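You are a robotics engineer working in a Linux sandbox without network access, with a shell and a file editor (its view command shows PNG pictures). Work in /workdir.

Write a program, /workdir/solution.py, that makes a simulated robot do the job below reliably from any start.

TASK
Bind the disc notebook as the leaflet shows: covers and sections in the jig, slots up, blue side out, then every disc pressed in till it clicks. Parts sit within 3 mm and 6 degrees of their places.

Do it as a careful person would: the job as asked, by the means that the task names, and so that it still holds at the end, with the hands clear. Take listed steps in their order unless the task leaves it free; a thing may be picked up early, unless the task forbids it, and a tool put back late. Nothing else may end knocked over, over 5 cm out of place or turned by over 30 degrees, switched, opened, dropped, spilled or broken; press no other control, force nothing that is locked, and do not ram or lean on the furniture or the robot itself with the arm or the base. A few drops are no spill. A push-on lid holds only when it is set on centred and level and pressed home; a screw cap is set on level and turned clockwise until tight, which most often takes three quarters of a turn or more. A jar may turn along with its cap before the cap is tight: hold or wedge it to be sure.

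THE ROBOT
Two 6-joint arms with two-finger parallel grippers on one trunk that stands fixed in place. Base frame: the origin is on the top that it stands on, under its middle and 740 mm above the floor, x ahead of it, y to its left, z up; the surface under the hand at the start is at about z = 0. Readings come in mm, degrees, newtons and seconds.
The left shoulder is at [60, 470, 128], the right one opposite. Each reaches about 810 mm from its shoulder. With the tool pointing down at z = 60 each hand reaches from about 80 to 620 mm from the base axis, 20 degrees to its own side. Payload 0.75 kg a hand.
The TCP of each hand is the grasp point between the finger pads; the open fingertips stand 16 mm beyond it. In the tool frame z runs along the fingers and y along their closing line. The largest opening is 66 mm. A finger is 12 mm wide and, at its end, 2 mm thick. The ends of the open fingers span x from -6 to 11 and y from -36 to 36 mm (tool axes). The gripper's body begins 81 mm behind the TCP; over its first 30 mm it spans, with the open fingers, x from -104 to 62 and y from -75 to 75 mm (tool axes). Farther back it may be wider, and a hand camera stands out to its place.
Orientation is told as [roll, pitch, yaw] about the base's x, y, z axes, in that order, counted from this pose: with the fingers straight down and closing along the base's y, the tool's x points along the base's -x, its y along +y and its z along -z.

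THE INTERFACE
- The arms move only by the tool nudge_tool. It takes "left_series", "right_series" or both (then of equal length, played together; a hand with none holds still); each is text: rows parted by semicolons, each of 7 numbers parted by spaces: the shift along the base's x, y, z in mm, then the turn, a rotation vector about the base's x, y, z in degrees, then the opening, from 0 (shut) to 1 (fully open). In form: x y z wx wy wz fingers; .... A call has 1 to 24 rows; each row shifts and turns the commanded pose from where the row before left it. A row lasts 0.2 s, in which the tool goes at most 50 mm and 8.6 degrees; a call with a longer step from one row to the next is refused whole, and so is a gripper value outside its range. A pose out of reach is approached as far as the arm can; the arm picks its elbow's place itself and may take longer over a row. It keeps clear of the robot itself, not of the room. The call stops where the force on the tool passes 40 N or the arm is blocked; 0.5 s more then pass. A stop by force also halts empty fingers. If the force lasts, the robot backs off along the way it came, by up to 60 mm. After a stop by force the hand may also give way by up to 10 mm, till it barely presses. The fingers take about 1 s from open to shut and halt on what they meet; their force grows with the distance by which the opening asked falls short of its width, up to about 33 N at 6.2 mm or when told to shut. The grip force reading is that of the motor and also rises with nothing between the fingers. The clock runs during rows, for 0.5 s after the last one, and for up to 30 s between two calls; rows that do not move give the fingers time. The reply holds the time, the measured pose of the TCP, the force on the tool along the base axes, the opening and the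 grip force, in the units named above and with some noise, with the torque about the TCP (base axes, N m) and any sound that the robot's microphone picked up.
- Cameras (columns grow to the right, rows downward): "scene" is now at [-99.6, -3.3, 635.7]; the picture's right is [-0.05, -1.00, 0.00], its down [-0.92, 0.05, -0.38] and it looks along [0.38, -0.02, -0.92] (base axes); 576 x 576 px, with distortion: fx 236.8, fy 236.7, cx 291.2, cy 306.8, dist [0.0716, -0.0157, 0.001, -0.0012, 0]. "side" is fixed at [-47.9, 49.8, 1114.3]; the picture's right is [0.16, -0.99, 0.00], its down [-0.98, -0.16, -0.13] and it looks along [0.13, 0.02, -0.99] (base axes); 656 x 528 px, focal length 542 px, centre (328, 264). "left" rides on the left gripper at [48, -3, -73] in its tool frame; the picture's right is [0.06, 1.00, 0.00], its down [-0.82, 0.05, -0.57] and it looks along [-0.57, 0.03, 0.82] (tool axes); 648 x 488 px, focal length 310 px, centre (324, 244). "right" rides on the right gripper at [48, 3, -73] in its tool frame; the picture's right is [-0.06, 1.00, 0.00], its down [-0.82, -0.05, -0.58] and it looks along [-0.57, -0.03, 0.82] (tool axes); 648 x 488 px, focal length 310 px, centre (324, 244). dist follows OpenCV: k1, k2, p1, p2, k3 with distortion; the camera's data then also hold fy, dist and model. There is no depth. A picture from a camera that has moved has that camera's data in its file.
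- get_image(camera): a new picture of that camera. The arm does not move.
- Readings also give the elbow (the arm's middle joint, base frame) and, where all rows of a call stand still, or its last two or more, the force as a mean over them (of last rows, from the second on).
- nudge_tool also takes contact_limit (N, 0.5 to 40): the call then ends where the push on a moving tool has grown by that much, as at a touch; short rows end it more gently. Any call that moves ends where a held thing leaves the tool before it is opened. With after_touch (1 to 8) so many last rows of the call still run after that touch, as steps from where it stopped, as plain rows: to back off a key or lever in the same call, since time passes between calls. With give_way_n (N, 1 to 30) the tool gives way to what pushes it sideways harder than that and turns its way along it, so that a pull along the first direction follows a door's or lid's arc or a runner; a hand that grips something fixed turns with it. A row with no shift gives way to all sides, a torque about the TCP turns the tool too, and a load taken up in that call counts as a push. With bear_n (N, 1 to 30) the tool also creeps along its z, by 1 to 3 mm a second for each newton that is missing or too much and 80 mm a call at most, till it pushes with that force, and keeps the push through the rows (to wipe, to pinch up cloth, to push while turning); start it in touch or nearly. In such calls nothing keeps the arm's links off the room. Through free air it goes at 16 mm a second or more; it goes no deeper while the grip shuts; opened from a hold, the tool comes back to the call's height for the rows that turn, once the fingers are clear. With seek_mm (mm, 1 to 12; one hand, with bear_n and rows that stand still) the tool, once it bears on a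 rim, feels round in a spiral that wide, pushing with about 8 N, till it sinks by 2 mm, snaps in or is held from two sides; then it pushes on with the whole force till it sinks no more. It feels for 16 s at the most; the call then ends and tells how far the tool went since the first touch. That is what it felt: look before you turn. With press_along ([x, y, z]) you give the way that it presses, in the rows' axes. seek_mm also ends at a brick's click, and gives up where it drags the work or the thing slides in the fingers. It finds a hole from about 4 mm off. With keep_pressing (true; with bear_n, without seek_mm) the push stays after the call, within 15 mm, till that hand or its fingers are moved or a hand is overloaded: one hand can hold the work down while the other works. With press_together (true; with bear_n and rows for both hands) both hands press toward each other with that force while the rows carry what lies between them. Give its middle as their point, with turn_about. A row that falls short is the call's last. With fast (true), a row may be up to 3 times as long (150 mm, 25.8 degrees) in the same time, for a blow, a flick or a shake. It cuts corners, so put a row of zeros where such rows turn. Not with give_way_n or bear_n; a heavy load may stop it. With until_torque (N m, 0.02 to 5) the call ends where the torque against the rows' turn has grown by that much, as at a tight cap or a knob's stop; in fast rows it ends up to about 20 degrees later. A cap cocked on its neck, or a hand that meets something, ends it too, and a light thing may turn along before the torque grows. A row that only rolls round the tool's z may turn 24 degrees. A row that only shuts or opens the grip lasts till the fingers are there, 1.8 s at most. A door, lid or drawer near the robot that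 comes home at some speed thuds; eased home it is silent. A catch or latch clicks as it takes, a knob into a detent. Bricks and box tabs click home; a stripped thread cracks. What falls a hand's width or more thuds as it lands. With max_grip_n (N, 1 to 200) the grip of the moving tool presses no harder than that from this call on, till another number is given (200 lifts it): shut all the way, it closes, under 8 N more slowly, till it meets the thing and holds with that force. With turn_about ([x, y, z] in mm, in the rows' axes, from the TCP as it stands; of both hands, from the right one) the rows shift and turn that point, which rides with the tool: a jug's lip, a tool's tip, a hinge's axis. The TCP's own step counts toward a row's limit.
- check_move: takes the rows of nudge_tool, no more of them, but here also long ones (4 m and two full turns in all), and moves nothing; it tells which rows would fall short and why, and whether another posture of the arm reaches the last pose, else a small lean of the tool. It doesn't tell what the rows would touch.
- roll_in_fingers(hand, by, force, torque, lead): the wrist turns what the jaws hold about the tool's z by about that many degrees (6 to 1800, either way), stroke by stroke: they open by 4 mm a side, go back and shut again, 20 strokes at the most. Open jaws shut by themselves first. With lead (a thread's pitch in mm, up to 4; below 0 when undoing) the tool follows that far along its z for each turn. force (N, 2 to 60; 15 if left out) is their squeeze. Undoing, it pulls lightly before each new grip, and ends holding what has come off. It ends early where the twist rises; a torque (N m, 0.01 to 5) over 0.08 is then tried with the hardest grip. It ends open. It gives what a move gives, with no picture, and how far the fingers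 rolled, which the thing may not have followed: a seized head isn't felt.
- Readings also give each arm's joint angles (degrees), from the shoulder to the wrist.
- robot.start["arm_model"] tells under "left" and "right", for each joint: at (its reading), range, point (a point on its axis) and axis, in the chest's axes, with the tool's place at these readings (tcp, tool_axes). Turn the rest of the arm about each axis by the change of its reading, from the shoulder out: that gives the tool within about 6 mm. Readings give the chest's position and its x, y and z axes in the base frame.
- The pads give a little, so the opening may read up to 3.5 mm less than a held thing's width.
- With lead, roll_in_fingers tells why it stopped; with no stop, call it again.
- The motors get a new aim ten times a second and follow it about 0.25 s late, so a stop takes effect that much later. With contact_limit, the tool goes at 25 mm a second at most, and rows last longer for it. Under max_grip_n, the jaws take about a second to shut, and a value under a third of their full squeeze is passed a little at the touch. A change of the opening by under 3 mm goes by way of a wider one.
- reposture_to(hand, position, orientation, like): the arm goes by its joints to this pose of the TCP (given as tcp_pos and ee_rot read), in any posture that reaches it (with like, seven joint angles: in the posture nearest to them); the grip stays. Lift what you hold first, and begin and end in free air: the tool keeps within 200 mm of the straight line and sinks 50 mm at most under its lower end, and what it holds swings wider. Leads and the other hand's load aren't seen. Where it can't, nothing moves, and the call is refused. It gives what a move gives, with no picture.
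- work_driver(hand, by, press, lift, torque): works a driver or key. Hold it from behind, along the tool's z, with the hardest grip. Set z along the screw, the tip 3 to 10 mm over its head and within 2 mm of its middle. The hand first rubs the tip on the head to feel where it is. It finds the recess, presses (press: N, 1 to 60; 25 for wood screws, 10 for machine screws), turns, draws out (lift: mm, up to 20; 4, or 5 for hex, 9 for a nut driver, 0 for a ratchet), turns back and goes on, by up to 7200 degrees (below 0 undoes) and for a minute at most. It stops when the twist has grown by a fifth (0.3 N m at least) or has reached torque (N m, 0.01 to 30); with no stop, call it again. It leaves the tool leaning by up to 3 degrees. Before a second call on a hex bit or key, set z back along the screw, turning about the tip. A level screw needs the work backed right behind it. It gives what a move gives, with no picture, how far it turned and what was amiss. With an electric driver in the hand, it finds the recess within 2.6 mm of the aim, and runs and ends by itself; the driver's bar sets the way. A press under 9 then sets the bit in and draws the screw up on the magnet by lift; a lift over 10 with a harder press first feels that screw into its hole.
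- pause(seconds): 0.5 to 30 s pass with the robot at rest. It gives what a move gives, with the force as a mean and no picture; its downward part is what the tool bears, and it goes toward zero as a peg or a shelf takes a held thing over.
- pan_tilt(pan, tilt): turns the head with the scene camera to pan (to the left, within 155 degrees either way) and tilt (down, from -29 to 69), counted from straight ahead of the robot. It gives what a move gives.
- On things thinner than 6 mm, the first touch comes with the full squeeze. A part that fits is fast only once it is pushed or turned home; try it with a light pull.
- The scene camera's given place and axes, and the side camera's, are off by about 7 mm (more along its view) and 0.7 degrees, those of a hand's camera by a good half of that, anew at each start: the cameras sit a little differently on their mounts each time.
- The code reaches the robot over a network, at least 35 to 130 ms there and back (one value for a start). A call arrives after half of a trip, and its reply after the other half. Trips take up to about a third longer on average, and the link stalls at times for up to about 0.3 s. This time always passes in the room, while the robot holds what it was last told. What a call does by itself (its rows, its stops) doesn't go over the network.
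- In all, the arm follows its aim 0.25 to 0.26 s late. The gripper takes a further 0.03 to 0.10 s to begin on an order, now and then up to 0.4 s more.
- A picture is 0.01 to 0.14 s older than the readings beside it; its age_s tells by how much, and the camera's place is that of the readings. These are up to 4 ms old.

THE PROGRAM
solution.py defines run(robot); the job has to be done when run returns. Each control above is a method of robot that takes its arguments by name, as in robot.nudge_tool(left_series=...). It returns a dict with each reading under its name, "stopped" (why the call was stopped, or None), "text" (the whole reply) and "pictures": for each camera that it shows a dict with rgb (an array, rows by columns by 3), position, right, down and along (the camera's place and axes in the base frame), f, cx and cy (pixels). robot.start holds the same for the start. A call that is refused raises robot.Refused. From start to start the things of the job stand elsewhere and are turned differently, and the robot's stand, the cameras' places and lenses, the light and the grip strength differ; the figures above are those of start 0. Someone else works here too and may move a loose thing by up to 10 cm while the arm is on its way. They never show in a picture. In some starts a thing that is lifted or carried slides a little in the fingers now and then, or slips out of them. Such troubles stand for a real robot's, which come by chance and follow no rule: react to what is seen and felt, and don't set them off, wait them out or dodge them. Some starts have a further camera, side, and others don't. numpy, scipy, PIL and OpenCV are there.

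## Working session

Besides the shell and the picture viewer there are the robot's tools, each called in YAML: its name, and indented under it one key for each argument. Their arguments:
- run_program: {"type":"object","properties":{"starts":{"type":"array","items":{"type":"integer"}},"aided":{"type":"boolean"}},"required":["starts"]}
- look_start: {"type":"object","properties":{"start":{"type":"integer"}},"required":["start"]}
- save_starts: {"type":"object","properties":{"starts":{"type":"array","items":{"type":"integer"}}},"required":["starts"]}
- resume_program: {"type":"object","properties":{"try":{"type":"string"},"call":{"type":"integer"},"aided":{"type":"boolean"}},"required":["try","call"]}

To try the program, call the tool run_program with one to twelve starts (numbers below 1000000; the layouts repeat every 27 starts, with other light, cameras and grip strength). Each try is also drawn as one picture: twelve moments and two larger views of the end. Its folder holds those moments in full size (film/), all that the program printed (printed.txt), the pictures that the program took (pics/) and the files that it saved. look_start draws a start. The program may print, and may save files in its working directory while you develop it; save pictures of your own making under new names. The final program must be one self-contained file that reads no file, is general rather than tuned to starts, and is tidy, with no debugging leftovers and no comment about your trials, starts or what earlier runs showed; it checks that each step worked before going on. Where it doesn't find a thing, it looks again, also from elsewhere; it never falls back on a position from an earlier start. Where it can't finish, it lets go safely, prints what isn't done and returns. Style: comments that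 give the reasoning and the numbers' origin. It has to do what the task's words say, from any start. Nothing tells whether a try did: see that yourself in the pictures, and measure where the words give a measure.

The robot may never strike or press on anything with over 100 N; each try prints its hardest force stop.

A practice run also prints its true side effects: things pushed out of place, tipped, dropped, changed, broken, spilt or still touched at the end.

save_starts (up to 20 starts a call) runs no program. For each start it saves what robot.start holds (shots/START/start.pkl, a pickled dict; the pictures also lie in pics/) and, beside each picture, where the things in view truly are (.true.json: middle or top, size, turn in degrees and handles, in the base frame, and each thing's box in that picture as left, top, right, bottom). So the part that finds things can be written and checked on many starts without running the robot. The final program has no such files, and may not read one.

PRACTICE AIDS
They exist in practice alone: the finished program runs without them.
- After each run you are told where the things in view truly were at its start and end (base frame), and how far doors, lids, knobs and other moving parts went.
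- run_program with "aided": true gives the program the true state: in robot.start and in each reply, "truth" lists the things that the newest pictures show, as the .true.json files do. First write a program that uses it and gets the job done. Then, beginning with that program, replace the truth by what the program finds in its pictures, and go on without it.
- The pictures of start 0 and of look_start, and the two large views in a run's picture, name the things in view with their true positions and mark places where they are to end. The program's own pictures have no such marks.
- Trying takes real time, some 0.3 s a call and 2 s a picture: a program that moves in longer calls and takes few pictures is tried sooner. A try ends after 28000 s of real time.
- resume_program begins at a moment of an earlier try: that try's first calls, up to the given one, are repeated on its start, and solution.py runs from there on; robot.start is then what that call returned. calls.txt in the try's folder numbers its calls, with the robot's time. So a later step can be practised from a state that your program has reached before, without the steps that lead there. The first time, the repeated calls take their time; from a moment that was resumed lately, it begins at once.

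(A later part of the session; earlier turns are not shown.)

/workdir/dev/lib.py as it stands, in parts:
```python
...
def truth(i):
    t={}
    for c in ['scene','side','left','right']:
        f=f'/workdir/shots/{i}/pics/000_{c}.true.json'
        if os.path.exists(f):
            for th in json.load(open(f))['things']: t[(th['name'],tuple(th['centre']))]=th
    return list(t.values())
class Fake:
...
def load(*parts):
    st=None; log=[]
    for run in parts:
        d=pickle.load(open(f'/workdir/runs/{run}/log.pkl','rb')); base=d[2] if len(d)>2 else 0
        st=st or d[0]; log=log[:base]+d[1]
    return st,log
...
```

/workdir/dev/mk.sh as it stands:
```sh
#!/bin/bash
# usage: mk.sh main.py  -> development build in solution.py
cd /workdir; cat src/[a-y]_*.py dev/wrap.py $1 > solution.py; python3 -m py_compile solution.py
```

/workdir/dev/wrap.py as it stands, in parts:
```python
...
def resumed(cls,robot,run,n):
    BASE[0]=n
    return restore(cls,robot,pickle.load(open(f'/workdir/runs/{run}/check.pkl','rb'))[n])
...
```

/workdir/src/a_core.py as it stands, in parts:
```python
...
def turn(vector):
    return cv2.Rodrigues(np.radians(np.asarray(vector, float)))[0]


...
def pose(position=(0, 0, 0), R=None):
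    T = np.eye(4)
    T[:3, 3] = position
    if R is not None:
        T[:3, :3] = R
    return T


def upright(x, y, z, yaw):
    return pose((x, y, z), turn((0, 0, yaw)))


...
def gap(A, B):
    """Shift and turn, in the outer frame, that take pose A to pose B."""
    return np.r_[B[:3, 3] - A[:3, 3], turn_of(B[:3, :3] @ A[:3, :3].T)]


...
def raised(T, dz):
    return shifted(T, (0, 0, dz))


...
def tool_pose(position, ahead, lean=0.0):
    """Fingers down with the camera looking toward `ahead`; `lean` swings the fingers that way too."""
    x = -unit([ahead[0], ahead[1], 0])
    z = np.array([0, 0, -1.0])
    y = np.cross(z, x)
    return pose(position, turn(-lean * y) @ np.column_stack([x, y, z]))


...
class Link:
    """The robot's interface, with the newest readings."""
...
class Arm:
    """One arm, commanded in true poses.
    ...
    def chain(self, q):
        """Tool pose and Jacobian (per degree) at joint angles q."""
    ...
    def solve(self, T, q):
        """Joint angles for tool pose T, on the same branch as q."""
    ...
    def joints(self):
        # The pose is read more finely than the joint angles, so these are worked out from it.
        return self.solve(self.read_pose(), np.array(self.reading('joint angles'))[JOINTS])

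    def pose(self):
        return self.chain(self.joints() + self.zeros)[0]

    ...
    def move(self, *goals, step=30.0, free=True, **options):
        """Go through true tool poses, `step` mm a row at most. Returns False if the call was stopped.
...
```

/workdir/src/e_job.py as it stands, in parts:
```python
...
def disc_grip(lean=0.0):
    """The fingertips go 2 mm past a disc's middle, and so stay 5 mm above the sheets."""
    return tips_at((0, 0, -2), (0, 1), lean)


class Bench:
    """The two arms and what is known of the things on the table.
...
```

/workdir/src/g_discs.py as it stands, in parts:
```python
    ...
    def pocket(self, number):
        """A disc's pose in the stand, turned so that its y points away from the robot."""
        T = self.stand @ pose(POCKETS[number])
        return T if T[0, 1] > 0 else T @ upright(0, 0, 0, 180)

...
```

```bash
cd /workdir && tail -40 runs/013_start0/printed.txt | cut -c1-220; tail -15 runs/013_start0/calls.txt | cut -c1-260; ls runs/013_start0 runs/013_start0/film; python3 -c "
import pickle
d=pickle.load(open('dev/layouts.pkl','rb')); print(type(d))
for k in (d if isinstance(d,list) else d.items()): print(k)
" | cut -c1-250
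```

```text
[295] disc 2 [ 1.28 -1.65  0.81 -0.56  0.22  1.29] 0.73
[299] last look [-0.13 -0.37 -0.21  0.86 -0.31  0.45] 0.74
[302] taken [ 0.01 -1.31 -1.37 -0.33 -0.19  0.24] 3.7
[306] held [ 3.08  0.00 13.52] pack [ -0.26   1.35 112.00   0.00   0.00  -0.08] 0.92
[306]    truth binding disc [205.0, 25.0, 120.0] -90.0 3 [101.0, 139.0]
[306]    truth binding disc [205.0, 0.0, 120.0] -90.0 4 [101.0, 139.0]
[306]    truth binding disc [204.0, -25.0, 139.0] -90.0 4 [120.0, 158.0]
[306]    truth white leaf section [205.0, -50.0, 62.0] -90.0 0 [12.0, 112.0]
[310] over [ 0.58 -0.42 14.71]
[311] TEXT heard: snap
[311] press [-1.14  0.03  0.73] [0.0, -1.0, 15.3]
[315] CHECKPOINT disc 3
[317] stand [  82.80 -289.60] -110.4 0.97
[319] stand [  83.60 -288.60] -111.8 0.93
[319] disc 3 [ 2.70 -2.42  0.63 -0.57  0.23  1.83] 0.71
[327] last look [-0.33 -0.13 -0.24  0.34 -0.12 -0.52] 0.77
[328] missed 24.5
[332] stand [  84.20 -290.00] -111.0 0.95
[334] stand [  83.40 -289.00] -111.1 0.91
[334] disc 3 [ 2.01 -0.94  1.82  0.68 -0.26  1.00] 0.65
[342] last look [-0.16  0.04 -0.05 -0.55  0.20 -0.32] 0.61
[343] missed 24.1
[347] stand [  79.40 -288.00] -111.3 0.83
[349] stand [  83.40 -288.60] -111.2 0.91
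[349] disc 3 [ 2.15 -1.42 -1.26  2.68 -1.04  1.70] 0.89
[357] last look [ 0.74 -0.65 -0.34 -0.85  0.30 -1.12] 0.72
[358] missed 24.1
Traceback (most recent call last):
  File "solution.py", line 1415, in run
    try: main(r)
         ~~~~^^^
  File "solution.py", line 1428, in main
    b.bind_discs()
    ~~~~~~~~~~~~^^
  File "solution.py", line 1376, in bind_discs
    self.take_disc()
    ~~~~~~~~~~~~~~^^
  File "solution.py", line 1330, in take_disc
    raise Unfinished('a disc could not be gripped')
<run_path>.Unfinished: a disc could not be gripped
346 591.8 s nudge_tool
347 591.9 s get_image
348 593.5 s nudge_tool
349 593.6 s get_image
350 595.0 s nudge_tool
351 597.6 s nudge_tool
352 598.5 s nudge_tool
353 599.3 s nudge_tool
354 600.0 s nudge_tool
355 600.8 s nudge_tool
356 601.6 s nudge_tool
357 601.6 s get_image
358 602.5 s nudge_tool
359 603.6 s nudge_tool
360 604.4 s nudge_tool
runs/013_start0:
calls.txt
check.pkl
film
film.png
log.pkl
pics
printed.txt
solution.py

runs/013_start0/film:
00_0s.png
01_21s.png
02_54s.png
03_83s.png
04_113s.png
05_142s.png
06_193s.png
07_240s.png
08_300s.png
09_375s.png
10_495s.png
11_604s.png
<class 'dict'>
(0, (array([[-6.60505162e-03, -9.99977997e-01,  6.15339188e-04,
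         2.14107310e+02],
       [ 9.99977815e-01, -6.60557794e-03, -8.57267511e-04,
        -4.55427516e+01],
       [ 8.61313320e-04,  6.09663241e-04,  9.99999443e-01,
         1.10152260e+00],
       [ 0.00000000e+00,  0.00000000e+00,  0.00000000e+00,
         1.00000000e+00]]), (94, 204, -86), (82, -290, -111), (472, -106, -105)))
(1, (array([[-2.84053915e-05, -9.99999139e-01,  1.31204789e-03,
         1.46308922e+02],
       [ 9.99997961e-01, -3.10549164e-05, -2.01940507e-03,
        -5.30269610e+01],
       [ 2.01944407e-03,  1.31198785e-03,  9.99997100e-01,
        -6.90606698e+00],
       [ 0.00000000e+00,  0.00000000e+00,  0.00000000e+00,
         1.00000000e+00]]), (82, 198, -61), (255, -329, -108), None))
(2, (array([[ 5.43028816e-03, -9.99974511e-01, -4.63555567e-03,
         1.64850397e+02],
       [ 9.99981625e-01,  5.44270215e-03, -2.66959193e-03,
        -2.68274153e-01],
       [ 2.69475384e-03, -4.62097384e-03,  9.99985692e-01,
        -6.09025502e+00],
       [ 0.00000000e+00,  0.00000000e+00,  0.00000000e+00,
         1.00000000e+00]]), (146, 268, -75), (92, -289, -96), (422, 38, -93)))
(3, (array([[ 1.48392885e-03, -9.99998697e-01, -6.35081607e-04,
         2.08905603e+02],
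       [ 9.99998802e-01,  1.48420749e-03, -4.38498933e-04,
        -5.07629406e+01],
       [ 4.39440955e-04, -6.34430146e-04,  9.99999702e-01,
        -3.55497400e+00],
       [ 0.00000000e+00,  0.00000000e+00,  0.00000000e+00,
         1.00000000e+00]]), (191, 229, -67), (96, -245, -72), (393, -125, -97)))
(4, (array([[ 6.81102930e-03, -9.99976451e-01,  8.41064557e-04,
         2.01363617e+02],
       [ 9.99976623e-01,  6.81051922e-03, -6.07856064e-04,
        -6.00865621e+01],
       [ 6.02113663e-04,  8.45185022e-04,  9.99999462e-01,
        -1.31751612e+00],
       [ 0.00000000e+00,  0.00000000e+00,  0.00000000e+00,
         1.00000000e+00]]), (116, 189, -58), (159, -310, -99), (454, -97, -84)))
(5, (array([[-3.82062494e-03, -9.99990509e-01, -2.09412405e-03,
         1.60695152e+02],
       [ 9.99992118e-01, -3.81835252e-03, -1.08806695e-03,
         9.03384086e+00],
       [ 1.08006052e-03, -2.09826464e-03,  9.99997215e-01,
        -9.25101009e+00],
       [ 0.00000000e+00,  0.00000000e+00,  0.00000000e+00,
         1.00000000e+00]]), (144, 265, -77), None, (407, 18, -91)))
(6, (array([[-7.45206938e-03, -9.99972221e-01, -1.56483494e-04,
         2.10322133e+02],
       [ 9.99971418e-01, -7.45226296e-03,  1.27523123e-03,
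        -5.41916134e+01],
       [-1.27636197e-03, -1.46975909e-04,  9.99999175e-01,
         6.90612920e+00],
       [ 0.00000000e+00,  0.00000000e+00,  0.00000000e+00,
         1.00000000e+00]]), (154, 219, -91), (212, -310, -97), (441, 47, -95)))
(7, (array([[-4.84160543e-03, -9.99987134e-01, -1.51377510e-03,
         2.14654291e+02],
       [ 9.99981698e-01, -4.83607568e-03, -3.63552181e-03,
        -4.57854338e+01],
       [ 3.62815430e-03, -1.53134915e-03,  9.99992246e-01,
        -7.35953319e+00],
       [ 0.00000000e+00,  0.00000000e+00,  0.00000000e+00,
         1.00000000e+00]]), (211, 208, -92), (52, -193, -96), (414, -153, -99)))
(8, (array([[-5.33778562e-03, -9.99985256e-01, -9.97529264e-04,
         1.63580145e+02],
       [ 9.99985751e-01, -5.33770477e-03, -8.36949221e-05,
         3.34062274e+00],
       [ 7.83691714e-05, -9.97961796e-04,  9.99999499e-01,
         9.63434381e+00],
       [ 0.00000000e+00,  0.00000000e+00,  0.00000000e+00,
         1.00000000e+00]]), (141, 273, -88), None, (411, 89, -98)))
(9, (array([[ 3.29621473e-03, -9.99989525e-01, -3.17560150e-03,
         2.17650910e+02],
       [ 9.99987405e-01,  3.30819363e-03, -3.77432655e-03,
         2.78267132e+00],
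       [ 3.78479252e-03, -3.16312052e-03,  9.99987835e-01,
        -7.02765464e+00],
       [ 0.00000000e+00,  0.00000000e+00,  0.00000000e+00,
         1.00000000e+00]]), (108, 256, -95), (152, -295, -124), (390, 74, -79)))
(10, (array([[ 3.70330354e-03, -9.99991898e-01, -1.57789705e-03,
         2.07900828e+02],
       [ 9.99993133e-01,  3.70352097e-03, -1.34896255e-04,
        -2.91649181e+00],
       [ 1.40738937e-04, -1.57738666e-03,  9.99998746e-01,
        -2.72306891e+00],
       [ 0.00000000e+00,  0.00000000e+00,  0.00000000e+00,
         1.00000000e+00]]), (168, 258, -89), (192, -251, -108), (476, 7, -77)))
(11, (array([[-8.68858531e-03, -9.99960134e-01, -2.05904145e-03,
         1.52081712e+02],
       [ 9.99960913e-01, -8.69192714e-03,  1.61965215e-03,
         6.13866968e+00],
       [-1.63748462e-03, -2.04488848e-03,  9.99996569e-01,
         7.13653493e+00],
       [ 0.00000000e+00,  0.00000000e+00,  0.00000000e+00,
         1.00000000e+00]]), (88, 229, -72), (137, -280, -66), (391, -37, -82)))
(12, (array([[-8.93687445e-03, -9.99960065e-01,  4.00159618e-05,
         9.55412561e+01],
       [ 9.99960061e-01, -8.93687075e-03,  9.16767588e-05,
         6.66578554e+01],
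       [-9.13154802e-05,  4.08336673e-05,  9.99999995e-01,
         2.86607574e+00],
       [ 0.00000000e+00,  0.00000000e+00,  0.00000000e+00,
         1.00000000e+00]]), (103, -239, 97), (127, 302, 89), None))
(13, (array([[ 5.40485872e-03, -9.99985385e-01,  1.30614866e-04,
         2.09065960e+02],
       [ 9.99984851e-01,  5.40499187e-03,  1.04147792e-03,
        -6.15813420e+01],
       [-1.04216867e-03,  1.24983846e-04,  9.99999449e-01,
         2.28779251e+00],
       [ 0.00000000e+00,  0.00000000e+00,  0.00000000e+00,
         1.00000000e+00]]), (139, 238, -79), (63, -191, -97), (449, 36, -71)))
(14, (array([[ 4.95849832e-03, -9.99986857e-01, -1.30351299e-03,
         2.08117216e+02],
       [ 9.99976584e-01,  4.96458702e-03, -4.71000679e-03,
        -5.89306821e+01],
       [ 4.71641629e-03, -1.28012790e-03,  9.99988058e-01,
        -8.69981084e+00],
       [ 0.00000000e+00,  0.00000000e+00,  0.00000000e+00,
         1.00000000e+00]]), (165, 229, -106), (123, -309, -106), (466, -146, -99)))
(15, (array([[ 3.92076457e-03, -9.99992313e-01,  2.49266991e-05,
         2.01428968e+02],
       [ 9.99986250e-01,  3.92065398e-03, -3.48257578e-03,
        -5.98816712e+01],
       [ 3.48245129e-03,  3.85807161e-05,  9.99993936e-01,
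        -3.67690775e+00],
       [ 0.00000000e+00,  0.00000000e+00,  0.00000000e+00,
         1.00000000e+00]]), (125, 225, -82), (134, -291, -120), (455, 17, -76)))
(16, (array([[ 3.72050956e-03, -9.99993068e-01, -1.48324596e-04,
         2.06388933e+02],
       [ 9.99989748e-01,  3.72011431e-03,  2.58144626e-03,
        -5.51246754e+01],
       [-2.58087658e-03, -1.57927371e-04,  9.99996657e-01,
         7.87950379e+00],
       [ 0.00000000e+00,  0.00000000e+00,  0.00000000e+00,
         1.00000000e+00]]), (204, 221, -101), (189, -300, -115), (451, -52, -89)))
(17, (array([[ 3.58219197e-04, -9.99996807e-01, -2.50134755e-03,
         9.82782976e+01],
       [ 9.99983924e-01,  3.72367308e-04, -5.65802285e-03,
        -4.88844086e+01],
       [ 5.65893621e-03, -2.49928052e-03,  9.99980865e-01,
        -1.31598540e+01],
       [ 0.00000000e+00,  0.00000000e+00,  0.00000000e+00,
         1.00000000e+00]]), (84, 211, -98), None, None))
(18, (array([[ 5.46593564e-03, -9.99980463e-01, -3.03272824e-03,
         2.13022620e+02],
       [ 9.99969074e-01,  5.44867359e-03,  5.67128549e-03,
        -6.57494449e+01],
       [-5.65465034e-03, -3.06363333e-03,  9.99979319e-01,
         7.43739267e+00],
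       [ 0.00000000e+00,  0.00000000e+00,  0.00000000e+00,
         1.00000000e+00]]), (114, 237, -74), (63, -266, -102), (469, -119, -106)))
(19, (array([[ 8.86633022e-03, -9.99959577e-01, -1.49438749e-03,
         2.10629772e+02],
       [ 9.99960311e-01,  8.86762355e-03, -8.61064351e-04,
        -5.53936781e+01],
       [ 8.74281210e-04, -1.48669370e-03,  9.99998513e-01,
        -5.41441003e+00],
       [ 0.00000000e+00,  0.00000000e+00,  0.00000000e+00,
         1.00000000e+00]]), (147, 231, -64), (59, -282, -112), (432, -33, -83)))
(20, (array([[ 3.22153718e-03, -9.99994773e-01, -2.74413535e-04,
         2.10092058e+02],
       [ 9.99994243e-01,  3.22124274e-03,  1.06673018e-03,
        -4.81527542e+01],
       [-1.06584065e-03, -2.77848466e-04,  9.99999393e-01,
         2.38073538e+00],
       [ 0.00000000e+00,  0.00000000e+00,  0.00000000e+00,
         1.00000000e+00]]), (158, 245, -88), (54, -181, -90), (408, -107, -80)))
(21, (array([[-7.54936947e-05, -9.99999364e-01,  1.12571119e-03,
         1.45801528e+02],
       [ 9.99998090e-01, -7.76919518e-05, -1.95285601e-03,
         2.02296624e-01],
       [ 1.95294223e-03,  1.12556161e-03,  9.99997460e-01,
         1.90420851e+00],
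       [ 0.00000000e+00,  0.00000000e+00,  0.00000000e+00,
         1.00000000e+00]]), (117, 262, -83), (153, -303, -126), (429, -28, -87)))
(22, (array([[ 2.18414198e-03, -9.99996060e-01, -1.76317038e-03,
         1.60726459e+02],
       [ 9.99995509e-01,  2.18775210e-03, -2.04819011e-03,
        -4.98429848e+01],
       [ 2.05203943e-03, -1.75868892e-03,  9.99996348e-01,
         2.85658038e+00],
       [ 0.00000000e+00,  0.00000000e+00,  0.00000000e+00,
         1.00000000e+00]]), (81, 252, -101), (75, -289, -93), (374, -106, -76)))
(23, (array([[ 3.66107955e-02, -9.99327498e-01,  2.04953245e-03,
         2.19443611e+02],
       [ 9.99329553e-01,  3.66113438e-02,  2.30655339e-04,
        -5.83967259e+01],
       [-3.05536360e-04,  2.03971387e-03,  9.99997873e-01,
         8.13395127e-01],
       [ 0.00000000e+00,  0.00000000e+00,  0.00000000e+00,
         1.00000000e+00]]), (104, 237, -59), (229, -287, -92), (460, -167, -75)))
(24, (array([[-1.37066916e-02, -9.99905123e-01, -1.36827420e-03,
         2.07936930e+02],
       [ 9.99904416e-01, -1.37041761e-02, -1.83125576e-03,
        -5.19853607e+01],
       [ 1.81233095e-03, -1.39324388e-03,  9.99997387e-01,
         1.75060668e-01],
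       [ 0.00000000e+00,  0.00000000e+00,  0.00000000e+00,
         1.00000000e+00]]), (91, 202, -81), (110, -248, -72), (458, 18, -88)))
(25, (array([[-8.22528783e-03, -9.99966037e-01, -5.19592485e-04,
         1.63554541e+02],
       [ 9.99955922e-01, -8.22284976e-03, -4.53197874e-03,
         8.20904262e+00],
       [ 4.52755229e-03, -5.56846412e-04,  9.99989596e-01,
        -7.67751183e-01],
       [ 0.00000000e+00,  0.00000000e+00,  0.00000000e+00,
         1.00000000e+00]]), (91, 266, -109), None, None))
(26, (array([[ 9.50907398e-03, -9.99953882e-01, -1.34607644e-03,
         2.08810168e+02],
       [ 9.99950271e-01,  9.50497637e-03,  3.01846716e-03,
        -4.95402239e+01],
       [-3.00553353e-03, -1.37471232e-03,  9.99994538e-01,
         1.14055337e+01],
       [ 0.00000000e+00,  0.00000000e+00,  0.00000000e+00,
         1.00000000e+00]]), (190, 220, -98), (184, -285, -91), (426, -99, -88)))
```

View /workdir/start0/pics/000_scene.png

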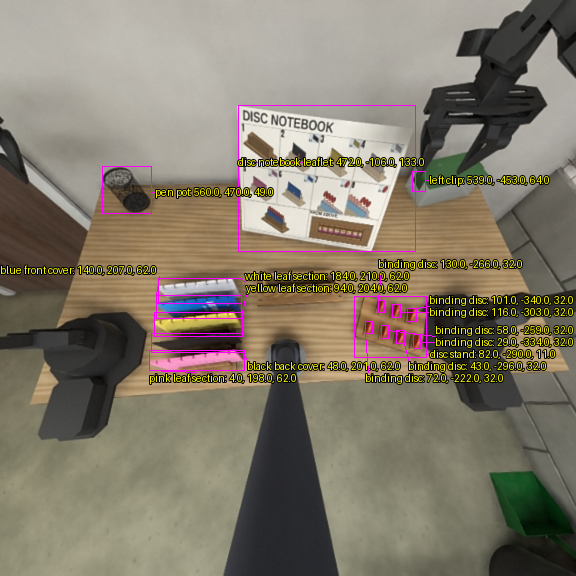

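```bash
cd /workdir && cat > dev/m2.py <<'EOF'
def rows_to(arm,T):
    q=arm.solve(T,arm.joints()+arm.zeros)-arm.zeros
    step=gap(arm.chain(arm.aim)[0],arm.chain(q)[0])
    return ' '.join(f'{v:.2f}' for v in (*step,0.4)),q
def main(robot):
    b=resumed(Bench,robot,'013_start0',315)
    arm=b.disc_arm
    print(arm.limits, arm.zeros, arm.points, arm.axes)
    disc=b.pocket(3)
    arm.move(disc@tool_pose((0,0,140),(0,1)))
    k=0
    for flip in (0,):
      for lean in (-45,-30,-15,0,15,30,45,60):
        for side in (0,8,-8):
            T=disc@pose(R=turn((0,side,0)))@upright(0,0,0,flip)@disc_grip(lean)
            r,q=rows_to(arm,T)
            rep=b.link.robot._r.check_move(right_series=r)
            if k==0: print({a:c for a,c in rep.items()})
            k+=1
            print(flip,lean,side,q.round(),rep['text'][:330].replace('\n',' | '))
EOF
dev/mk.sh dev/m2.py
```

```text
(no output)
```

resume_program:
  try: "013_start0"
  call: 315
  aided: true

```text
start 0: the program ran to its end; ended at 561 s after 25 calls; force stops 0; side effects: none; picture: runs/014_start0/film.png
truly, at the start (base frame, mm): black back cover middle [48.0, 201.0, 62.0], turned -86.0 degrees; yellow leaf section middle [94.0, 204.0, 62.0], turned -86.0 degrees; white leaf section middle [184.0, 210.0, 62.0], turned -86.0 degrees; pink leaf section middle [4.0, 198.0, 62.0], turned -86.0 degrees; blue front cover middle [140.0, 207.0, 62.0], turned -86.0 degrees; binding disc middle [72.0, -222.0, 32.0], turned -111.0 degrees; binding disc middle [58.0, -259.0, 32.0], turned -111.0 degrees; binding disc middle [43.0, -296.0, 32.0], turned -111.0 degrees; binding disc middle [29.0, -334.0, 32.0], turned -111.0 degrees; binding disc middle [130.0, -266.0, 32.0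], turned -111.0 degrees; binding disc middle [116.0, -303.0, 32.0], turned -111.0 degrees; binding disc middle [101.0, -340.0, 32.0], turned -111.0 degrees; disc notebook leaflet middle [472.0, -106.0, 133.0], turned -105.0 degrees; disc stand middle [82.0, -290.0, 11.0], turned -111.0 degrees; pen pot middle [560.0, 470.0, 49.0], turned -90.0 degrees; left clip middle [539.0, -453.0, 64.0], turned to -0.0 degrees (shut 0.0, open 100.0)
truly, at the end (base frame, mm): black back cover middle [217.0, -50.0, 62.0], turned -90.0 degrees; yellow leaf section middle [211.0, -50.0, 62.0], turned -90.0 degrees; white leaf section middle [205.0, -50.0, 62.0], turned -90.0 degrees; pink leaf section middle [198.0, -49.0, 62.0], turned -90.0 degrees; blue front cover middle [194.0, -49.0, 62.0], turned -90.0 degrees; binding disc middle [205.0, 25.0, 120.0], turned -90.0 degrees; binding disc middle [205.0, 0.0, 120.0], turned -90.0 degrees; binding disc middle [205.0, -25.0, 120.0], turned -90.0 degrees; binding disc middle [29.0, -336.0, 32.0], turned -111.0 degrees; binding disc middle [130.0, -267.0, 32.0], turned -111.0 degrees; binding disc middle [115.0, -304.0, 32.0], turned -111.0 degrees; binding disc middle [101.0, -342.0, 32.0], turned -111.0 degrees; disc stand middle [82.0, -292.0, 11.0], turned -111.0 degrees; pen pot middle [560.0, 470.0, 49.0], turned -90.0 degrees; sheet rack middle [94.0, 204.0, 21.0], turned -86.0 degrees
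truly, parts that move: left clip turns from 0 (shut) to 100 (open) degrees: -0 at the start, -0 to -0 on the way, -0 at the end
mm and 5.0 degrees; no clear posture reaches the last pose from here; it does with the tool turned by [-27.0, 10.0, 8.0] degrees about the base axes)
0 0 0 [100.00 -32.00 156.00  -0.00  59.00 119.00] right hand would fall short: row 1 (row 1: the arm would meet the robot's body; short by 35.0 mm and 0.0 degrees; no clear posture reaches the last pose from here; it does with the tool turned by [-28.0, 10.0, -1.0] degrees about the base axes)
0 0 8 [107.00 -39.00 160.00  -7.00  56.00 130.00] right hand would fall short: row 1 (row 1: the arm would meet the robot's body; short by 40.0 mm and 3.0 degrees; no clear posture reaches the last pose from here)
0 0 -8 [ 94.00 -25.00 152.00   4.00  63.00 111.00] right hand would fall short: row 1 (row 1: the arm would meet the robot's body; short by 27.0 mm and 2.0 degrees; no clear posture reaches the last pose from here; it does with the tool turned by [-14.0, 5.0, 0.0] degrees about the base axes)
0 15 0 [115.00 -22.00 151.00 -12.00  66.00 141.00] right hand would fall short: row 1 (row 1: the arm would meet the robot's body; short by 23.0 mm and 3.0 degrees; no clear posture reaches the last pose from here; it does with the tool turned by [-13.0, 5.0, -5.0] degrees about the base axes)
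0 15 8 [123.00 -26.00 154.00 -18.00  64.00 153.00] right hand would fall short: row 1 (row 1: the arm would meet the robot's body; short by 30.0 mm and 4.0 degrees; no clear posture reaches the last pose from here; it does with the tool turned by [-26.0, 11.0, -9.0] degrees about the base axes)
0 15 -8 [109.00 -17.00 147.00  -7.00  68.00 131.00] every row is in reach
0 30 0 [125.00 -10.00 145.00 -17.00  74.00 154.00] every row is in reach
0 30 8 [131.00 -12.00 148.00 -21.00  72.00 165.00] right hand would fall short: row 1 (row 1: the arm would meet the robot's body; short by 17.0 mm and 4.0 degrees; no clear posture reaches the last pose from here; it does with the tool turned by [-11.0, 5.0, -8.0] degrees about the base axes)
0 30 -8 [120.00  -7.00 142.00 -14.00  76.00 144.00] every row is in reach
0 45 0 [130.00   3.00 140.00 -20.00  82.00 161.00] every row is in reach
0 45 8 [135.00   2.00 142.00 -23.00  81.00 171.00] every row is in reach
0 45 -8 [126.00   5.00 138.00 -17.00  84.00 152.00] every row is in reach
0 60 0 [134.00  16.00 134.00 -21.00  90.00 166.00] every row is in reach
0 60 8 [137.00  15.00 135.00 -23.00  90.00 175.00] every row is in reach
0 60 -8 [131.00  17.00 133.00 -20.00  92.00 157.00] every row is in reach
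```

```bash
cd /workdir; cat runs/014*/printed.txt | cut -c1-420
```

```text
[[-175.00  175.00]
 [-104.00   70.00]
 [   2.00  178.00]
 [-175.00  175.00]
 [-105.00  126.00]
 [-175.00  175.00]] [ 0.44 -0.14  0.63  0.40 -3.11  2.34] [[  60.10 -470.00   80.10]
 [  60.10 -470.00  128.10]
 [  54.40 -474.10  433.90]
 [ 209.20 -362.00  492.80]
 [ 286.60 -306.00  522.30]
 [ 285.10 -307.20  417.50]] [[ 0.00  0.00  1.00]
 [-0.59  0.81  0.00]
 [-0.59  0.81  0.00]
 [ 0.77  0.56  0.29]
 [-0.59  0.81 -0.00]
 [-0.01 -0.01 -1.00]]
{'stopped': None, 'text': "right hand would fall short: row 1 (row 1: the arm would meet the robot's body; short by 41.0 mm and 15.0 degrees; no clear posture reaches the last pose from here; it does with the tool turned by [-20.0, 6.0, 22.0] degrees about the base axes)", 'right hand would fall short': "row 1 (row 1: the arm would meet the robot's body; short by 41.0 mm and 15.0 degrees; no clear posture reaches the
0 -45 0 [ 34.00 -15.00 162.00  39.00  71.00  27.00] right hand would fall short: row 1 (row 1: the arm would meet the robot's body; short by 41.0 mm and 15.0 degrees; no clear posture reaches the last pose from here; it does with the tool turned by [-20.0, 6.0, 22.0] degrees about the base axes)
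0 -45 8 [ 29.00 -18.00 165.00  41.00  70.00  16.00] right hand would fall short: row 1 (row 1: the arm would meet the robot's body; short by 43.0 mm and 16.0 degrees; no clear posture reaches the last pose from here)
0 -45 -8 [ 38.00 -11.00 158.00  37.00  72.00  35.00] right hand would fall short: row 1 (row 1: the arm would meet the robot's body; short by 40.0 mm and 14.0 degrees; no clear posture reaches the last pose from here; it does with the tool turned by [-19.0, 9.0, 22.0] degrees about the base axes)
0 -30 0 [ 52.00 -30.00 162.00  33.00  65.00  51.00] right hand would fall short: row 1 (row 1: the arm would meet the robot's body; short by 40.0 mm and 10.0 degrees; no clear posture reaches the last pose from here; it does with the tool turned by [-24.0, 8.0, 15.0] degrees about the base axes)
0 -30 8 [ 47.00 -37.00 166.00  35.00  64.00  44.00] right hand would fall short: row 1 (row 1: the arm would meet the robot's body; short by 42.0 mm and 10.0 degrees; no clear posture reaches the last pose from here)
0 -30 -8 [ 54.00 -23.00 158.00  30.00  67.00  57.00] right hand would fall short: row 1 (row 1: the arm would meet the robot's body; short by 37.0 mm and 9.0 degrees; no clear posture reaches the last pose from here; it does with the tool turned by [-24.0, 10.0, 15.0] degrees about the base axes)
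0 -15 0 [ 76.00 -36.00 160.00  18.00  58.00  85.00] right hand would fall short: row 1 (row 1: the arm would meet the robot's body; short by 40.0 mm and 5.0 degrees; no clear posture reaches the last pose from here)
0 -15 8 [ 79.00 -45.00 164.00  17.00  55.00  87.00] right hand would fall short: row 1 (row 1: the arm would meet the robot's body; short by 45.0 mm and 6.0 degrees; no clear posture reaches the last pose from here)
0 -15 -8 [ 75.00 -28.00 155.00  18.00  63.00  85.00] right hand would fall short: row 1 (row 1: the arm would meet the robot's body; short by 36.0 mm and 5.0 degrees; no clear posture reaches the last pose from here; it does with the tool turned by [-27.0, 10.0, 8.0] degrees about the base axes)
0 0 0 [100.00 -32.00 156.00  -0.00  59.00 119.00] right hand would fall short: row 1 (row 1: the arm would meet the robot's body; short by 35.0 mm and 0.0 degrees; no clear posture reaches the last pose from here; it does with the tool turned by [-28.0, 10.0, -1.0] degrees about the base axes)
0 0 8 [107.00 -39.00 160.00  -7.00  56.00 130.00] right hand would fall short: row 1 (row 1: the arm would meet the robot's body; short by 40.0 mm and 3.0 degrees; no clear posture reaches the last pose from here)
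0 0 -8 [ 94.00 -25.00 152.00   4.00  63.00 111.00] right hand would fall short: row 1 (row 1: the arm would meet the robot's body; short by 27.0 mm and 2.0 degrees; no clear posture reaches the last pose from here; it does with the tool turned by [-14.0, 5.0, 0.0] degrees about the base axes)
0 15 0 [115.00 -22.00 151.00 -12.00  66.00 141.00] right hand would fall short: row 1 (row 1: the arm would meet the robot's body; short by 23.0 mm and 3.0 degrees; no clear posture reaches the last pose from here; it does with the tool turned by [-13.0, 5.0, -5.0] degrees about the base axes)
0 15 8 [123.00 -26.00 154.00 -18.00  64.00 153.00] right hand would fall short: row 1 (row 1: the arm would meet the robot's body; short by 30.0 mm and 4.0 degrees; no clear posture reaches the last pose from here; it does with the tool turned by [-26.0, 11.0, -9.0] degrees about the base axes)
0 15 -8 [109.00 -17.00 147.00  -7.00  68.00 131.00] every row is in reach
0 30 0 [125.00 -10.00 145.00 -17.00  74.00 154.00] every row is in reach
0 30 8 [131.00 -12.00 148.00 -21.00  72.00 165.00] right hand would fall short: row 1 (row 1: the arm would meet the robot's body; short by 17.0 mm and 4.0 degrees; no clear posture reaches the last pose from here; it does with the tool turned by [-11.0, 5.0, -8.0] degrees about the base axes)
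0 30 -8 [120.00  -7.00 142.00 -14.00  76.00 144.00] every row is in reach
0 45 0 [130.00   3.00 140.00 -20.00  82.00 161.00] every row is in reach
0 45 8 [135.00   2.00 142.00 -23.00  81.00 171.00] every row is in reach
0 45 -8 [126.00   5.00 138.00 -17.00  84.00 152.00] every row is in reach
0 60 0 [134.00  16.00 134.00 -21.00  90.00 166.00] every row is in reach
0 60 8 [137.00  15.00 135.00 -23.00  90.00 175.00] every row is in reach
0 60 -8 [131.00  17.00 133.00 -20.00  92.00 157.00] every row is in reach
```

```bash
cd /workdir && cat > dev/t_near.py <<'EOF'
exec(open('/workdir/dev/lib.py').read())
out={}
for i in range(27):
    t=truth(i)
    d=[(x['centre'],x['yaw']) for x in t if 'binding' in x['name']]
    s=[(x['centre'],x['yaw'],x['name'][:5]) for x in t if 'cover' in x['name'] or 'section' in x['name']]
    f=lambda c: min(np.hypot(c[0]-60,c[1]-y) for y in(470,-470))
    print(i,len(d),sorted(int(f(c)) for c,_ in d)[:4],d[0][1] if d else None,'post',min([int(np.hypot(*c[:2])) for c,_ in d] or [0]),'| sheets',len(s),sorted(int(f(c[0])) for c in s)[:2],'post',min(int(np.hypot(*c[0][:2])) for c in s), 'minx',min(c[0][0] for c in s))
    out[i]=(d,s)
pickle.dump(out,open('dev/things.pkl','wb'))
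EOF
python3 dev/t_near.py
```

```text
0 7 [136, 139, 174, 176] -111.0 post 233 | sheets 5 [268, 269] post 198 minx 4.0
1 7 [171, 204, 235, 239] -108.0 post 355 | sheets 5 [250, 256] post 156 minx 3.0
2 7 [125, 151, 165, 189] -96.0 post 235 | sheets 5 [217, 219] post 252 minx 59.0
3 7 [158, 195, 214, 233] -72.0 post 204 | sheets 5 [273, 274] post 222 minx 108.0
4 7 [119, 157, 172, 196] -99.0 post 280 | sheets 5 [269, 274] post 146 minx 40.0
5 7 [159, 196, 213, 234] -58.0 post 195 | sheets 5 [218, 221] post 252 minx 56.0
6 7 [152, 184, 216, 220] -97.0 post 309 | sheets 5 [249, 254] post 230 minx 64.0
7 7 [226, 234, 263, 274] -96.0 post 132 | sheets 5 [266, 280] post 243 minx 121.0
8 7 [156, 190, 195, 219] -118.0 post 195 | sheets 5 [201, 202] post 273 minx 51.0
9 7 [147, 157, 184, 197] -124.0 post 275 | sheets 5 [210, 210] post 264 minx 18.0
10 7 [191, 229, 230, 266] -108.0 post 255 | sheets 5 [213, 220] post 268 minx 78.0
11 7 [140, 167, 198, 210] -66.0 post 251 | sheets 5 [237, 240] post 201 minx 3.0
12 7 [130, 148, 169, 179] 89.0 post 278 | sheets 5 [224, 225] post 250 minx 13.0
13 7 [226, 236, 265, 276] -97.0 post 133 | sheets 5 [242, 245] post 227 minx 51.0
14 7 [112, 142, 153, 179] -106.0 post 264 | sheets 5 [216, 235] post 265 minx 78.0
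15 7 [144, 153, 182, 192] -120.0 post 259 | sheets 5 [251, 253] post 216 minx 36.0
16 7 [149, 186, 188, 223] -115.0 post 296 | sheets 5 [239, 260] post 263 minx 116.0
17 7 [150, 165, 189, 197] -103.0 post 207 | sheets 5 [253, 255] post 220 minx -5.0
18 7 [157, 160, 194, 200] -102.0 post 204 | sheets 5 [239, 242] post 213 minx 28.0
19 7 [138, 155, 178, 186] -112.0 post 219 | sheets 5 [254, 254] post 202 minx 67.0
20 7 [231, 250, 270, 290] -90.0 post 123 | sheets 5 [228, 231] post 251 minx 68.0
21 7 [141, 150, 178, 190] -126.0 post 284 | sheets 5 [214, 215] post 252 minx 27.0
22 7 [124, 147, 164, 186] -93.0 post 231 | sheets 5 [209, 210] post 264 minx -7.0
23 7 [182, 212, 245, 248] -92.0 post 299 | sheets 5 [222, 225] post 192 minx 27.0
24 7 [158, 193, 217, 230] -72.0 post 210 | sheets 5 [269, 272] post 188 minx 2.0
25 7 [156, 190, 192, 217] -123.0 post 197 | sheets 5 [188, 203] post 276 minx -1.0
26 7 [154, 188, 214, 225] -91.0 post 270 | sheets 5 [241, 258] post 253 minx 101.0
```

View /workdir/runs/013_start0/film/11_604s.png

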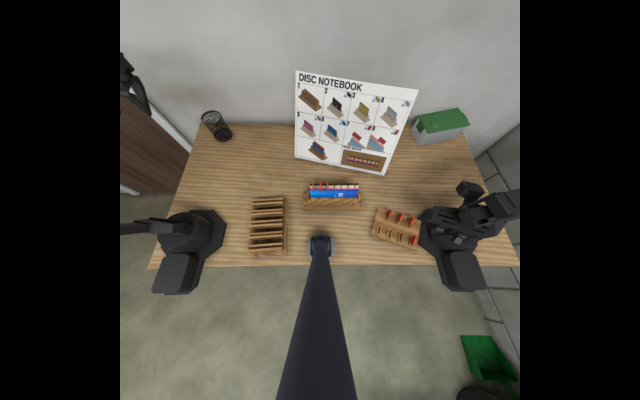

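```bash
cd /workdir && cat > dev/t_x.py <<'EOF'
exec(open('/workdir/dev/lib.py').read())
for i in range(27):
    st=pickle.load(open(f'shots/{i}/start.pkl','rb'))
    l=Link(Fake(st))
    print(i,[Arm(l,s).points[1].round() for s in('left','right')],st['chest position'], st['pictures']['scene']['position'])
EOF
python3 dev/t_x.py
```

```text
0 [array([ 60.00, 470.00, 128.00]), array([  60.00, -470.00,  128.00])] [0.1, -0.0, 128.1] [-99.60  -3.30 635.70]
1 [array([ 60.00, 470.00, 128.00]), array([  60.00, -470.00,  128.00])] [0.1, 0.0, 128.0] [-97.60   0.30 637.10]
2 [array([ 60.00, 470.00, 128.00]), array([  60.00, -470.00,  128.00])] [0.1, 0.2, 128.0] [-96.30   1.50 638.30]
3 [array([ 60.00, 470.00, 128.00]), array([  60.00, -470.00,  128.00])] [0.1, -0.1, 127.8] [-88.20  -0.20 645.50]
4 [array([ 60.00, 470.00, 128.00]), array([  60.00, -470.00,  128.00])] [-0.1, -0.0, 127.9] [-101.60   -0.80  634.30]
5 [array([ 60.00, 470.00, 128.00]), array([  60.00, -470.00,  128.00])] [-0.1, -0.1, 127.8] [-101.10   -1.80  634.50]
6 [array([ 60.00, 470.00, 128.00]), array([  60.00, -470.00,  128.00])] [0.1, 0.1, 128.0] [-98.90   0.10 636.20]
7 [array([ 60.00, 470.00, 128.00]), array([  60.00, -470.00,  128.00])] [0.3, -0.2, 127.9] [-95.40   5.30 639.20]
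8 [array([ 60.00, 470.00, 128.00]), array([  60.00, -470.00,  128.00])] [0.1, 0.1, 127.9] [-96.40   1.70 638.10]
9 [array([ 60.00, 470.00, 128.00]), array([  60.00, -470.00,  128.00])] [0.0, -0.0, 128.0] [-95.80   7.00 639.00]
10 [array([ 60.00, 470.00, 128.00]), array([  60.00, -470.00,  128.00])] [0.2, 0.1, 127.9] [-89.20   9.60 645.20]
11 [array([ 60.00, 470.00, 128.00]), array([  60.00, -470.00,  128.00])] [0.0, 0.0, 128.0] [-91.80   2.40 642.10]
12 [array([ 60.00, 470.00, 128.00]), array([  60.00, -470.00,  128.00])] [-0.0, 0.0, 127.9] [-99.30  -4.40 636.10]
13 [array([ 60.00, 470.00, 128.00]), array([  60.00, -470.00,  128.00])] [-0.1, -0.1, 128.0] [-102.30   11.30  634.50]
14 [array([ 60.00, 470.00, 128.00]), array([  60.00, -470.00,  128.00])] [-0.1, -0.1, 128.2] [-94.30  -0.90 639.90]
15 [array([ 60.00, 470.00, 128.00]), array([  60.00, -470.00,  128.00])] [0.2, 0.1, 128.2] [-97.90   1.70 636.90]
16 [array([ 60.00, 470.00, 128.00]), array([  60.00, -470.00,  128.00])] [-0.1, -0.1, 127.8] [-84.10   1.30 649.90]
17 [array([ 60.00, 470.00, 128.00]), array([  60.00, -470.00,  128.00])] [0.0, 0.0, 127.8] [-96.00   2.70 638.50]
18 [array([ 60.00, 470.00, 128.00]), array([  60.00, -470.00,  128.00])] [-0.0, 0.0, 128.0] [-101.10    0.70  634.60]
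19 [array([ 60.00, 470.00, 128.00]), array([  60.00, -470.00,  128.00])] [-0.1, 0.2, 128.0] [-99.50  -0.80 635.80]
20 [array([ 60.00, 470.00, 128.00]), array([  60.00, -470.00,  128.00])] [0.0, 0.0, 128.1] [-95.40  11.30 639.70]
21 [array([ 60.00, 470.00, 128.00]), array([  60.00, -470.00,  128.00])] [0.1, -0.2, 128.1] [-96.50   5.20 638.30]
22 [array([ 60.00, 470.00, 128.00]), array([  60.00, -470.00,  128.00])] [-0.1, -0.1, 128.0] [-101.60    8.00  634.50]
23 [array([ 60.00, 470.00, 128.00]), array([  60.00, -470.00,  128.00])] [-0.2, -0.0, 128.2] [-101.10    0.30  634.60]
24 [array([ 60.00, 470.00, 128.00]), array([  60.00, -470.00,  128.00])] [0.0, -0.2, 128.2] [-101.40    1.10  634.40]
25 [array([ 60.00, 470.00, 128.00]), array([  60.00, -470.00,  128.00])] [-0.3, 0.0, 128.0] [-101.70    8.10  634.60]
26 [array([ 60.00, 470.00, 128.00]), array([  60.00, -470.00,  128.00])] [-0.0, -0.0, 128.1] [-82.50  -1.60 651.70]
```

```bash
cd /workdir && cat > dev/m2.py <<'EOF'
def rows_via(arm,Ts):
    rows=[];last=arm.chain(arm.aim)[0]
    for T in Ts:
        rows.append(' '.join(f'{v:.2f}' for v in (*gap(last,T),0.4))); last=T
    return '; '.join(rows)
def main(robot):
    b=Bench(robot)
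    arm=b.arms['right']
    arm.move(tool_pose((130,-290,220),(1,0)))
    things=pickle.load(open('/workdir/dev/things.pkl','rb'))
    discs=[(np.hypot(c[0]-60,c[1]+470),i,c,yaw) for i in things if i!=12 for c,yaw in things[i][0]]
    discs.sort(key=lambda d:d[0])
    res=[]
    for dist,i,c,yaw in discs[:8]+discs[8:40:4]:
        disc=upright(*c,yaw)
        if disc[0,1]<0: disc=disc@upright(0,0,0,180)
        for flip in (0,180):
          for side in (0,-8):
            D=disc@pose(R=turn((0,side,0)))@upright(0,0,0,flip)
            leans=np.arange(-50,61,10)
            pre=[raised(disc,150)@upright(0,0,0,a)@disc_grip(0) for a in ((0,) if not flip else (0,90,180))]
            t=time.time()
            rep=robot._r.check_move(right_series=rows_via(arm,pre+[D@disc_grip(l) for l in leans]))
            res.append((i,c,yaw,flip,side,len(pre),rep['text']))
            print(i,int(dist),c,yaw,flip,side,round(time.time()-t,1),rep['text'][:200].replace('\n',' | '))
    pickle.dump(res,open('res.pkl','wb'))
EOF
dev/mk.sh dev/m2.py
```

```text
(no output)
```

run_program:
  starts: [0]

```text
start 0: the program ran to its end; ended at 7 s after 65 calls; force stops 0; side effects: none; picture: runs/015_start0/film.png
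truly, at the start (base frame, mm): black back cover middle [48.0, 201.0, 62.0], turned -86.0 degrees; yellow leaf section middle [94.0, 204.0, 62.0], turned -86.0 degrees; white leaf section middle [184.0, 210.0, 62.0], turned -86.0 degrees; pink leaf section middle [4.0, 198.0, 62.0], turned -86.0 degrees; blue front cover middle [140.0, 207.0, 62.0], turned -86.0 degrees; binding disc middle [72.0, -222.0, 32.0], turned -111.0 degrees; binding disc middle [58.0, -259.0, 32.0], turned -111.0 degrees; binding disc middle [43.0, -296.0, 32.0], turned -111.0 degrees; binding disc middle [29.0, -334.0, 32.0], turned -111.0 degrees; binding disc middle [130.0, -266.0, 32.0], turned -111.0 degrees; binding disc middle [116.0, -303.0, 32.0], turned -111.0 degrees; binding disc middle [101.0, -340.0, 32.0], turned -111.0 degrees; disc notebook leaflet middle [472.0, -106.0, 133.0], turned -105.0 degrees; disc stand middle [82.0, -290.0, 11.0], turned -111.0 degrees; pen pot middle [560.0, 470.0, 49.0], turned -90.0 degrees; left clip middle [539.0, -453.0, 64.0], turned to -0.0 degrees (shut 0.0, open 100.0)
truly, at the end (base frame, mm): black back cover middle [48.0, 201.0, 62.0], turned -86.0 degrees; yellow leaf section middle [94.0, 204.0, 62.0], turned -86.0 degrees; white leaf section middle [184.0, 210.0, 62.0], turned -86.0 degrees; pink leaf section middle [4.0, 198.0, 62.0], turned -86.0 degrees; blue front cover middle [140.0, 207.0, 62.0], turned -86.0 degrees; binding disc middle [72.0, -222.0, 32.0], turned -111.0 degrees; binding disc middle [58.0, -259.0, 32.0], turned -111.0 degrees; binding disc middle [43.0, -296.0, 32.0], turned -111.0 degrees; binding disc middle [29.0, -334.0, 32.0], turned -111.0 degrees; binding disc middle [130.0, -266.0, 32.0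], turned -111.0 degrees; binding disc middle [116.0, -303.0, 32.0], turned -111.0 degrees; binding disc middle [101.0, -340.0, 32.0], turned -111.0 degrees; disc stand middle [82.0, -290.0, 11.0], turned -111.0 degrees; pen pot middle [560.0, 470.0, 49.0], turned -90.0 degrees; disc notebook leaflet middle [472.0, -106.0, 133.0], turned -105.0 degrees
truly, parts that move: left clip turns from 0 (shut) to 100 (open) degrees: -0 at the start, -0 to -0 on the way, -0 at the end
short by 3.0 mm and 13.0 degrees; no clear posture reaches the last pose from here)
3 158 [82.0, -313.0, 32.0] -72.0 0 -8 0.5 right hand would fall short: row 9, 10, 11, 12, 13 (row 9: the arm would meet the robot's body; short by 4.0 mm and 12.0 degrees; no clear posture reaches the last pose from here)
3 158 [82.0, -313.0, 32.0] -72.0 180 0 1.0 right hand would fall short: row 4, 5, 6, 7, 8, 9, 10, 11, 12, 13, 14 (row 4: the arm would meet the robot's body; short by 45.0 mm and 14.0 degrees; another posture of the arm reaches the last pose)
3 158 [82.0, -313.0, 32.0] -72.0 180 -8 0.8 right hand would fall short: row 4, 5, 6, 7, 8, 9, 10, 11 (row 4: the arm would meet the robot's body; short by 39.0 mm and 12.0 degrees; another posture of the arm reaches the last pose)
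2 165 [56.0, -305.0, 32.0] -96.0 0 0 0.8 right hand would fall short: row 2, 3, 4, 5, 6, 7, 8, 9, 10, 11, 12, 13 (row 2: the arm would meet the robot's body; short by 5.0 mm and 2.0 degrees; another posture of the arm reaches the last pose)
2 165 [56.0, -305.0, 32.0] -96.0 0 -8 0.2 every row is in reach
2 165 [56.0, -305.0, 32.0] -96.0 180 0 1.1 right hand would fall short: row 6, 7, 8, 9, 10, 11, 12, 13, 14, 15 (row 6: the arm would meet the robot's body; short by 3.0 mm and 10.0 degrees; no clear posture reaches the last pose from here; it 
2 165 [56.0, -305.0, 32.0] -96.0 180 -8 0.3 right hand would fall short: row 15 (row 15: the arm would meet the robot's body; short by 1.0 mm and 5.0 degrees; no clear posture reaches the last pose from here; it does with the tool turned by [-1
4 172 [189.0, -355.0, 32.0] -99.0 0 0 0.6 right hand would fall short: row 8, 9, 10, 11, 12, 13 (row 8: the arm would meet the robot's body; short by 2.0 mm and 6.0 degrees; no clear posture reaches the last pose from here)
4 172 [189.0, -355.0, 32.0] -99.0 0 -8 0.4 right hand would fall short: row 9, 10, 11, 12, 13 (row 9: the arm would meet the robot's body; short by 2.0 mm and 5.0 degrees; no clear posture reaches the last pose from here; it does with the tool
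4 172 [189.0, -355.0, 32.0] -99.0 180 0 0.9 right hand would fall short: row 4, 5, 6, 7, 8, 9, 10, 11 (row 4: the arm would meet the robot's body; short by 39.0 mm and 12.0 degrees; another posture of the arm reaches the last pose)
4 172 [189.0, -355.0, 32.0] -99.0 180 -8 0.8 right hand would fall short: row 4, 5, 6, 7, 8, 9 (row 4: the arm would meet the robot's body; short by 33.0 mm and 10.0 degrees; another posture of the arm reaches the last pose)
```

```bash
cd /workdir; python3 -c "
import pickle,glob
r=pickle.load(open(glob.glob('runs/015*/res.pkl')[0],'rb'))
for x in r[:6]: print(x)
"
```

```text
(14, [74.0, -358.0, 32.0], -106.0, 0, 0, 1, "right hand would fall short: row 2, 3, 4, 5, 6, 7, 8, 9, 10, 11, 12, 13 (row 2: the arm would meet the robot's body; short by 65.0 mm and 21.0 degrees; no clear posture reaches the last pose from here)")
(14, [74.0, -358.0, 32.0], -106.0, 0, -8, 1, "right hand would fall short: row 2, 3, 4, 5, 6, 7, 8, 9, 10, 11, 12, 13 (row 2: the arm would meet the robot's body; short by 62.0 mm and 20.0 degrees; no clear posture reaches the last pose from here)")
(14, [74.0, -358.0, 32.0], -106.0, 180, 0, 3, "right hand would fall short: row 4, 5, 6, 7, 8, 9, 10, 11, 12, 13, 14, 15 (row 4: the arm would meet the robot's body; short by 64.0 mm and 20.0 degrees; no clear posture reaches the last pose from here)")
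(14, [74.0, -358.0, 32.0], -106.0, 180, -8, 3, "right hand would fall short: row 4, 5, 6, 7, 8, 9, 10, 11, 12, 13, 14, 15 (row 4: the arm would meet the robot's body; short by 61.0 mm and 19.0 degrees; no clear posture reaches the last pose from here)")
(4, [116.0, -365.0, 32.0], -99.0, 0, 0, 1, "right hand would fall short: row 2, 3, 4, 5, 6, 7, 8, 9, 10, 11, 12, 13 (row 2: the arm would meet the robot's body; short by 59.0 mm and 19.0 degrees; no clear posture reaches the last pose from here)")
(4, [116.0, -365.0, 32.0], -99.0, 0, -8, 1, "right hand would fall short: row 2, 3, 4, 5, 6, 7, 8, 9, 10, 11, 12, 13 (row 2: the arm would meet the robot's body; short by 56.0 mm and 18.0 degrees; no clear posture reaches the last pose from here)")
```

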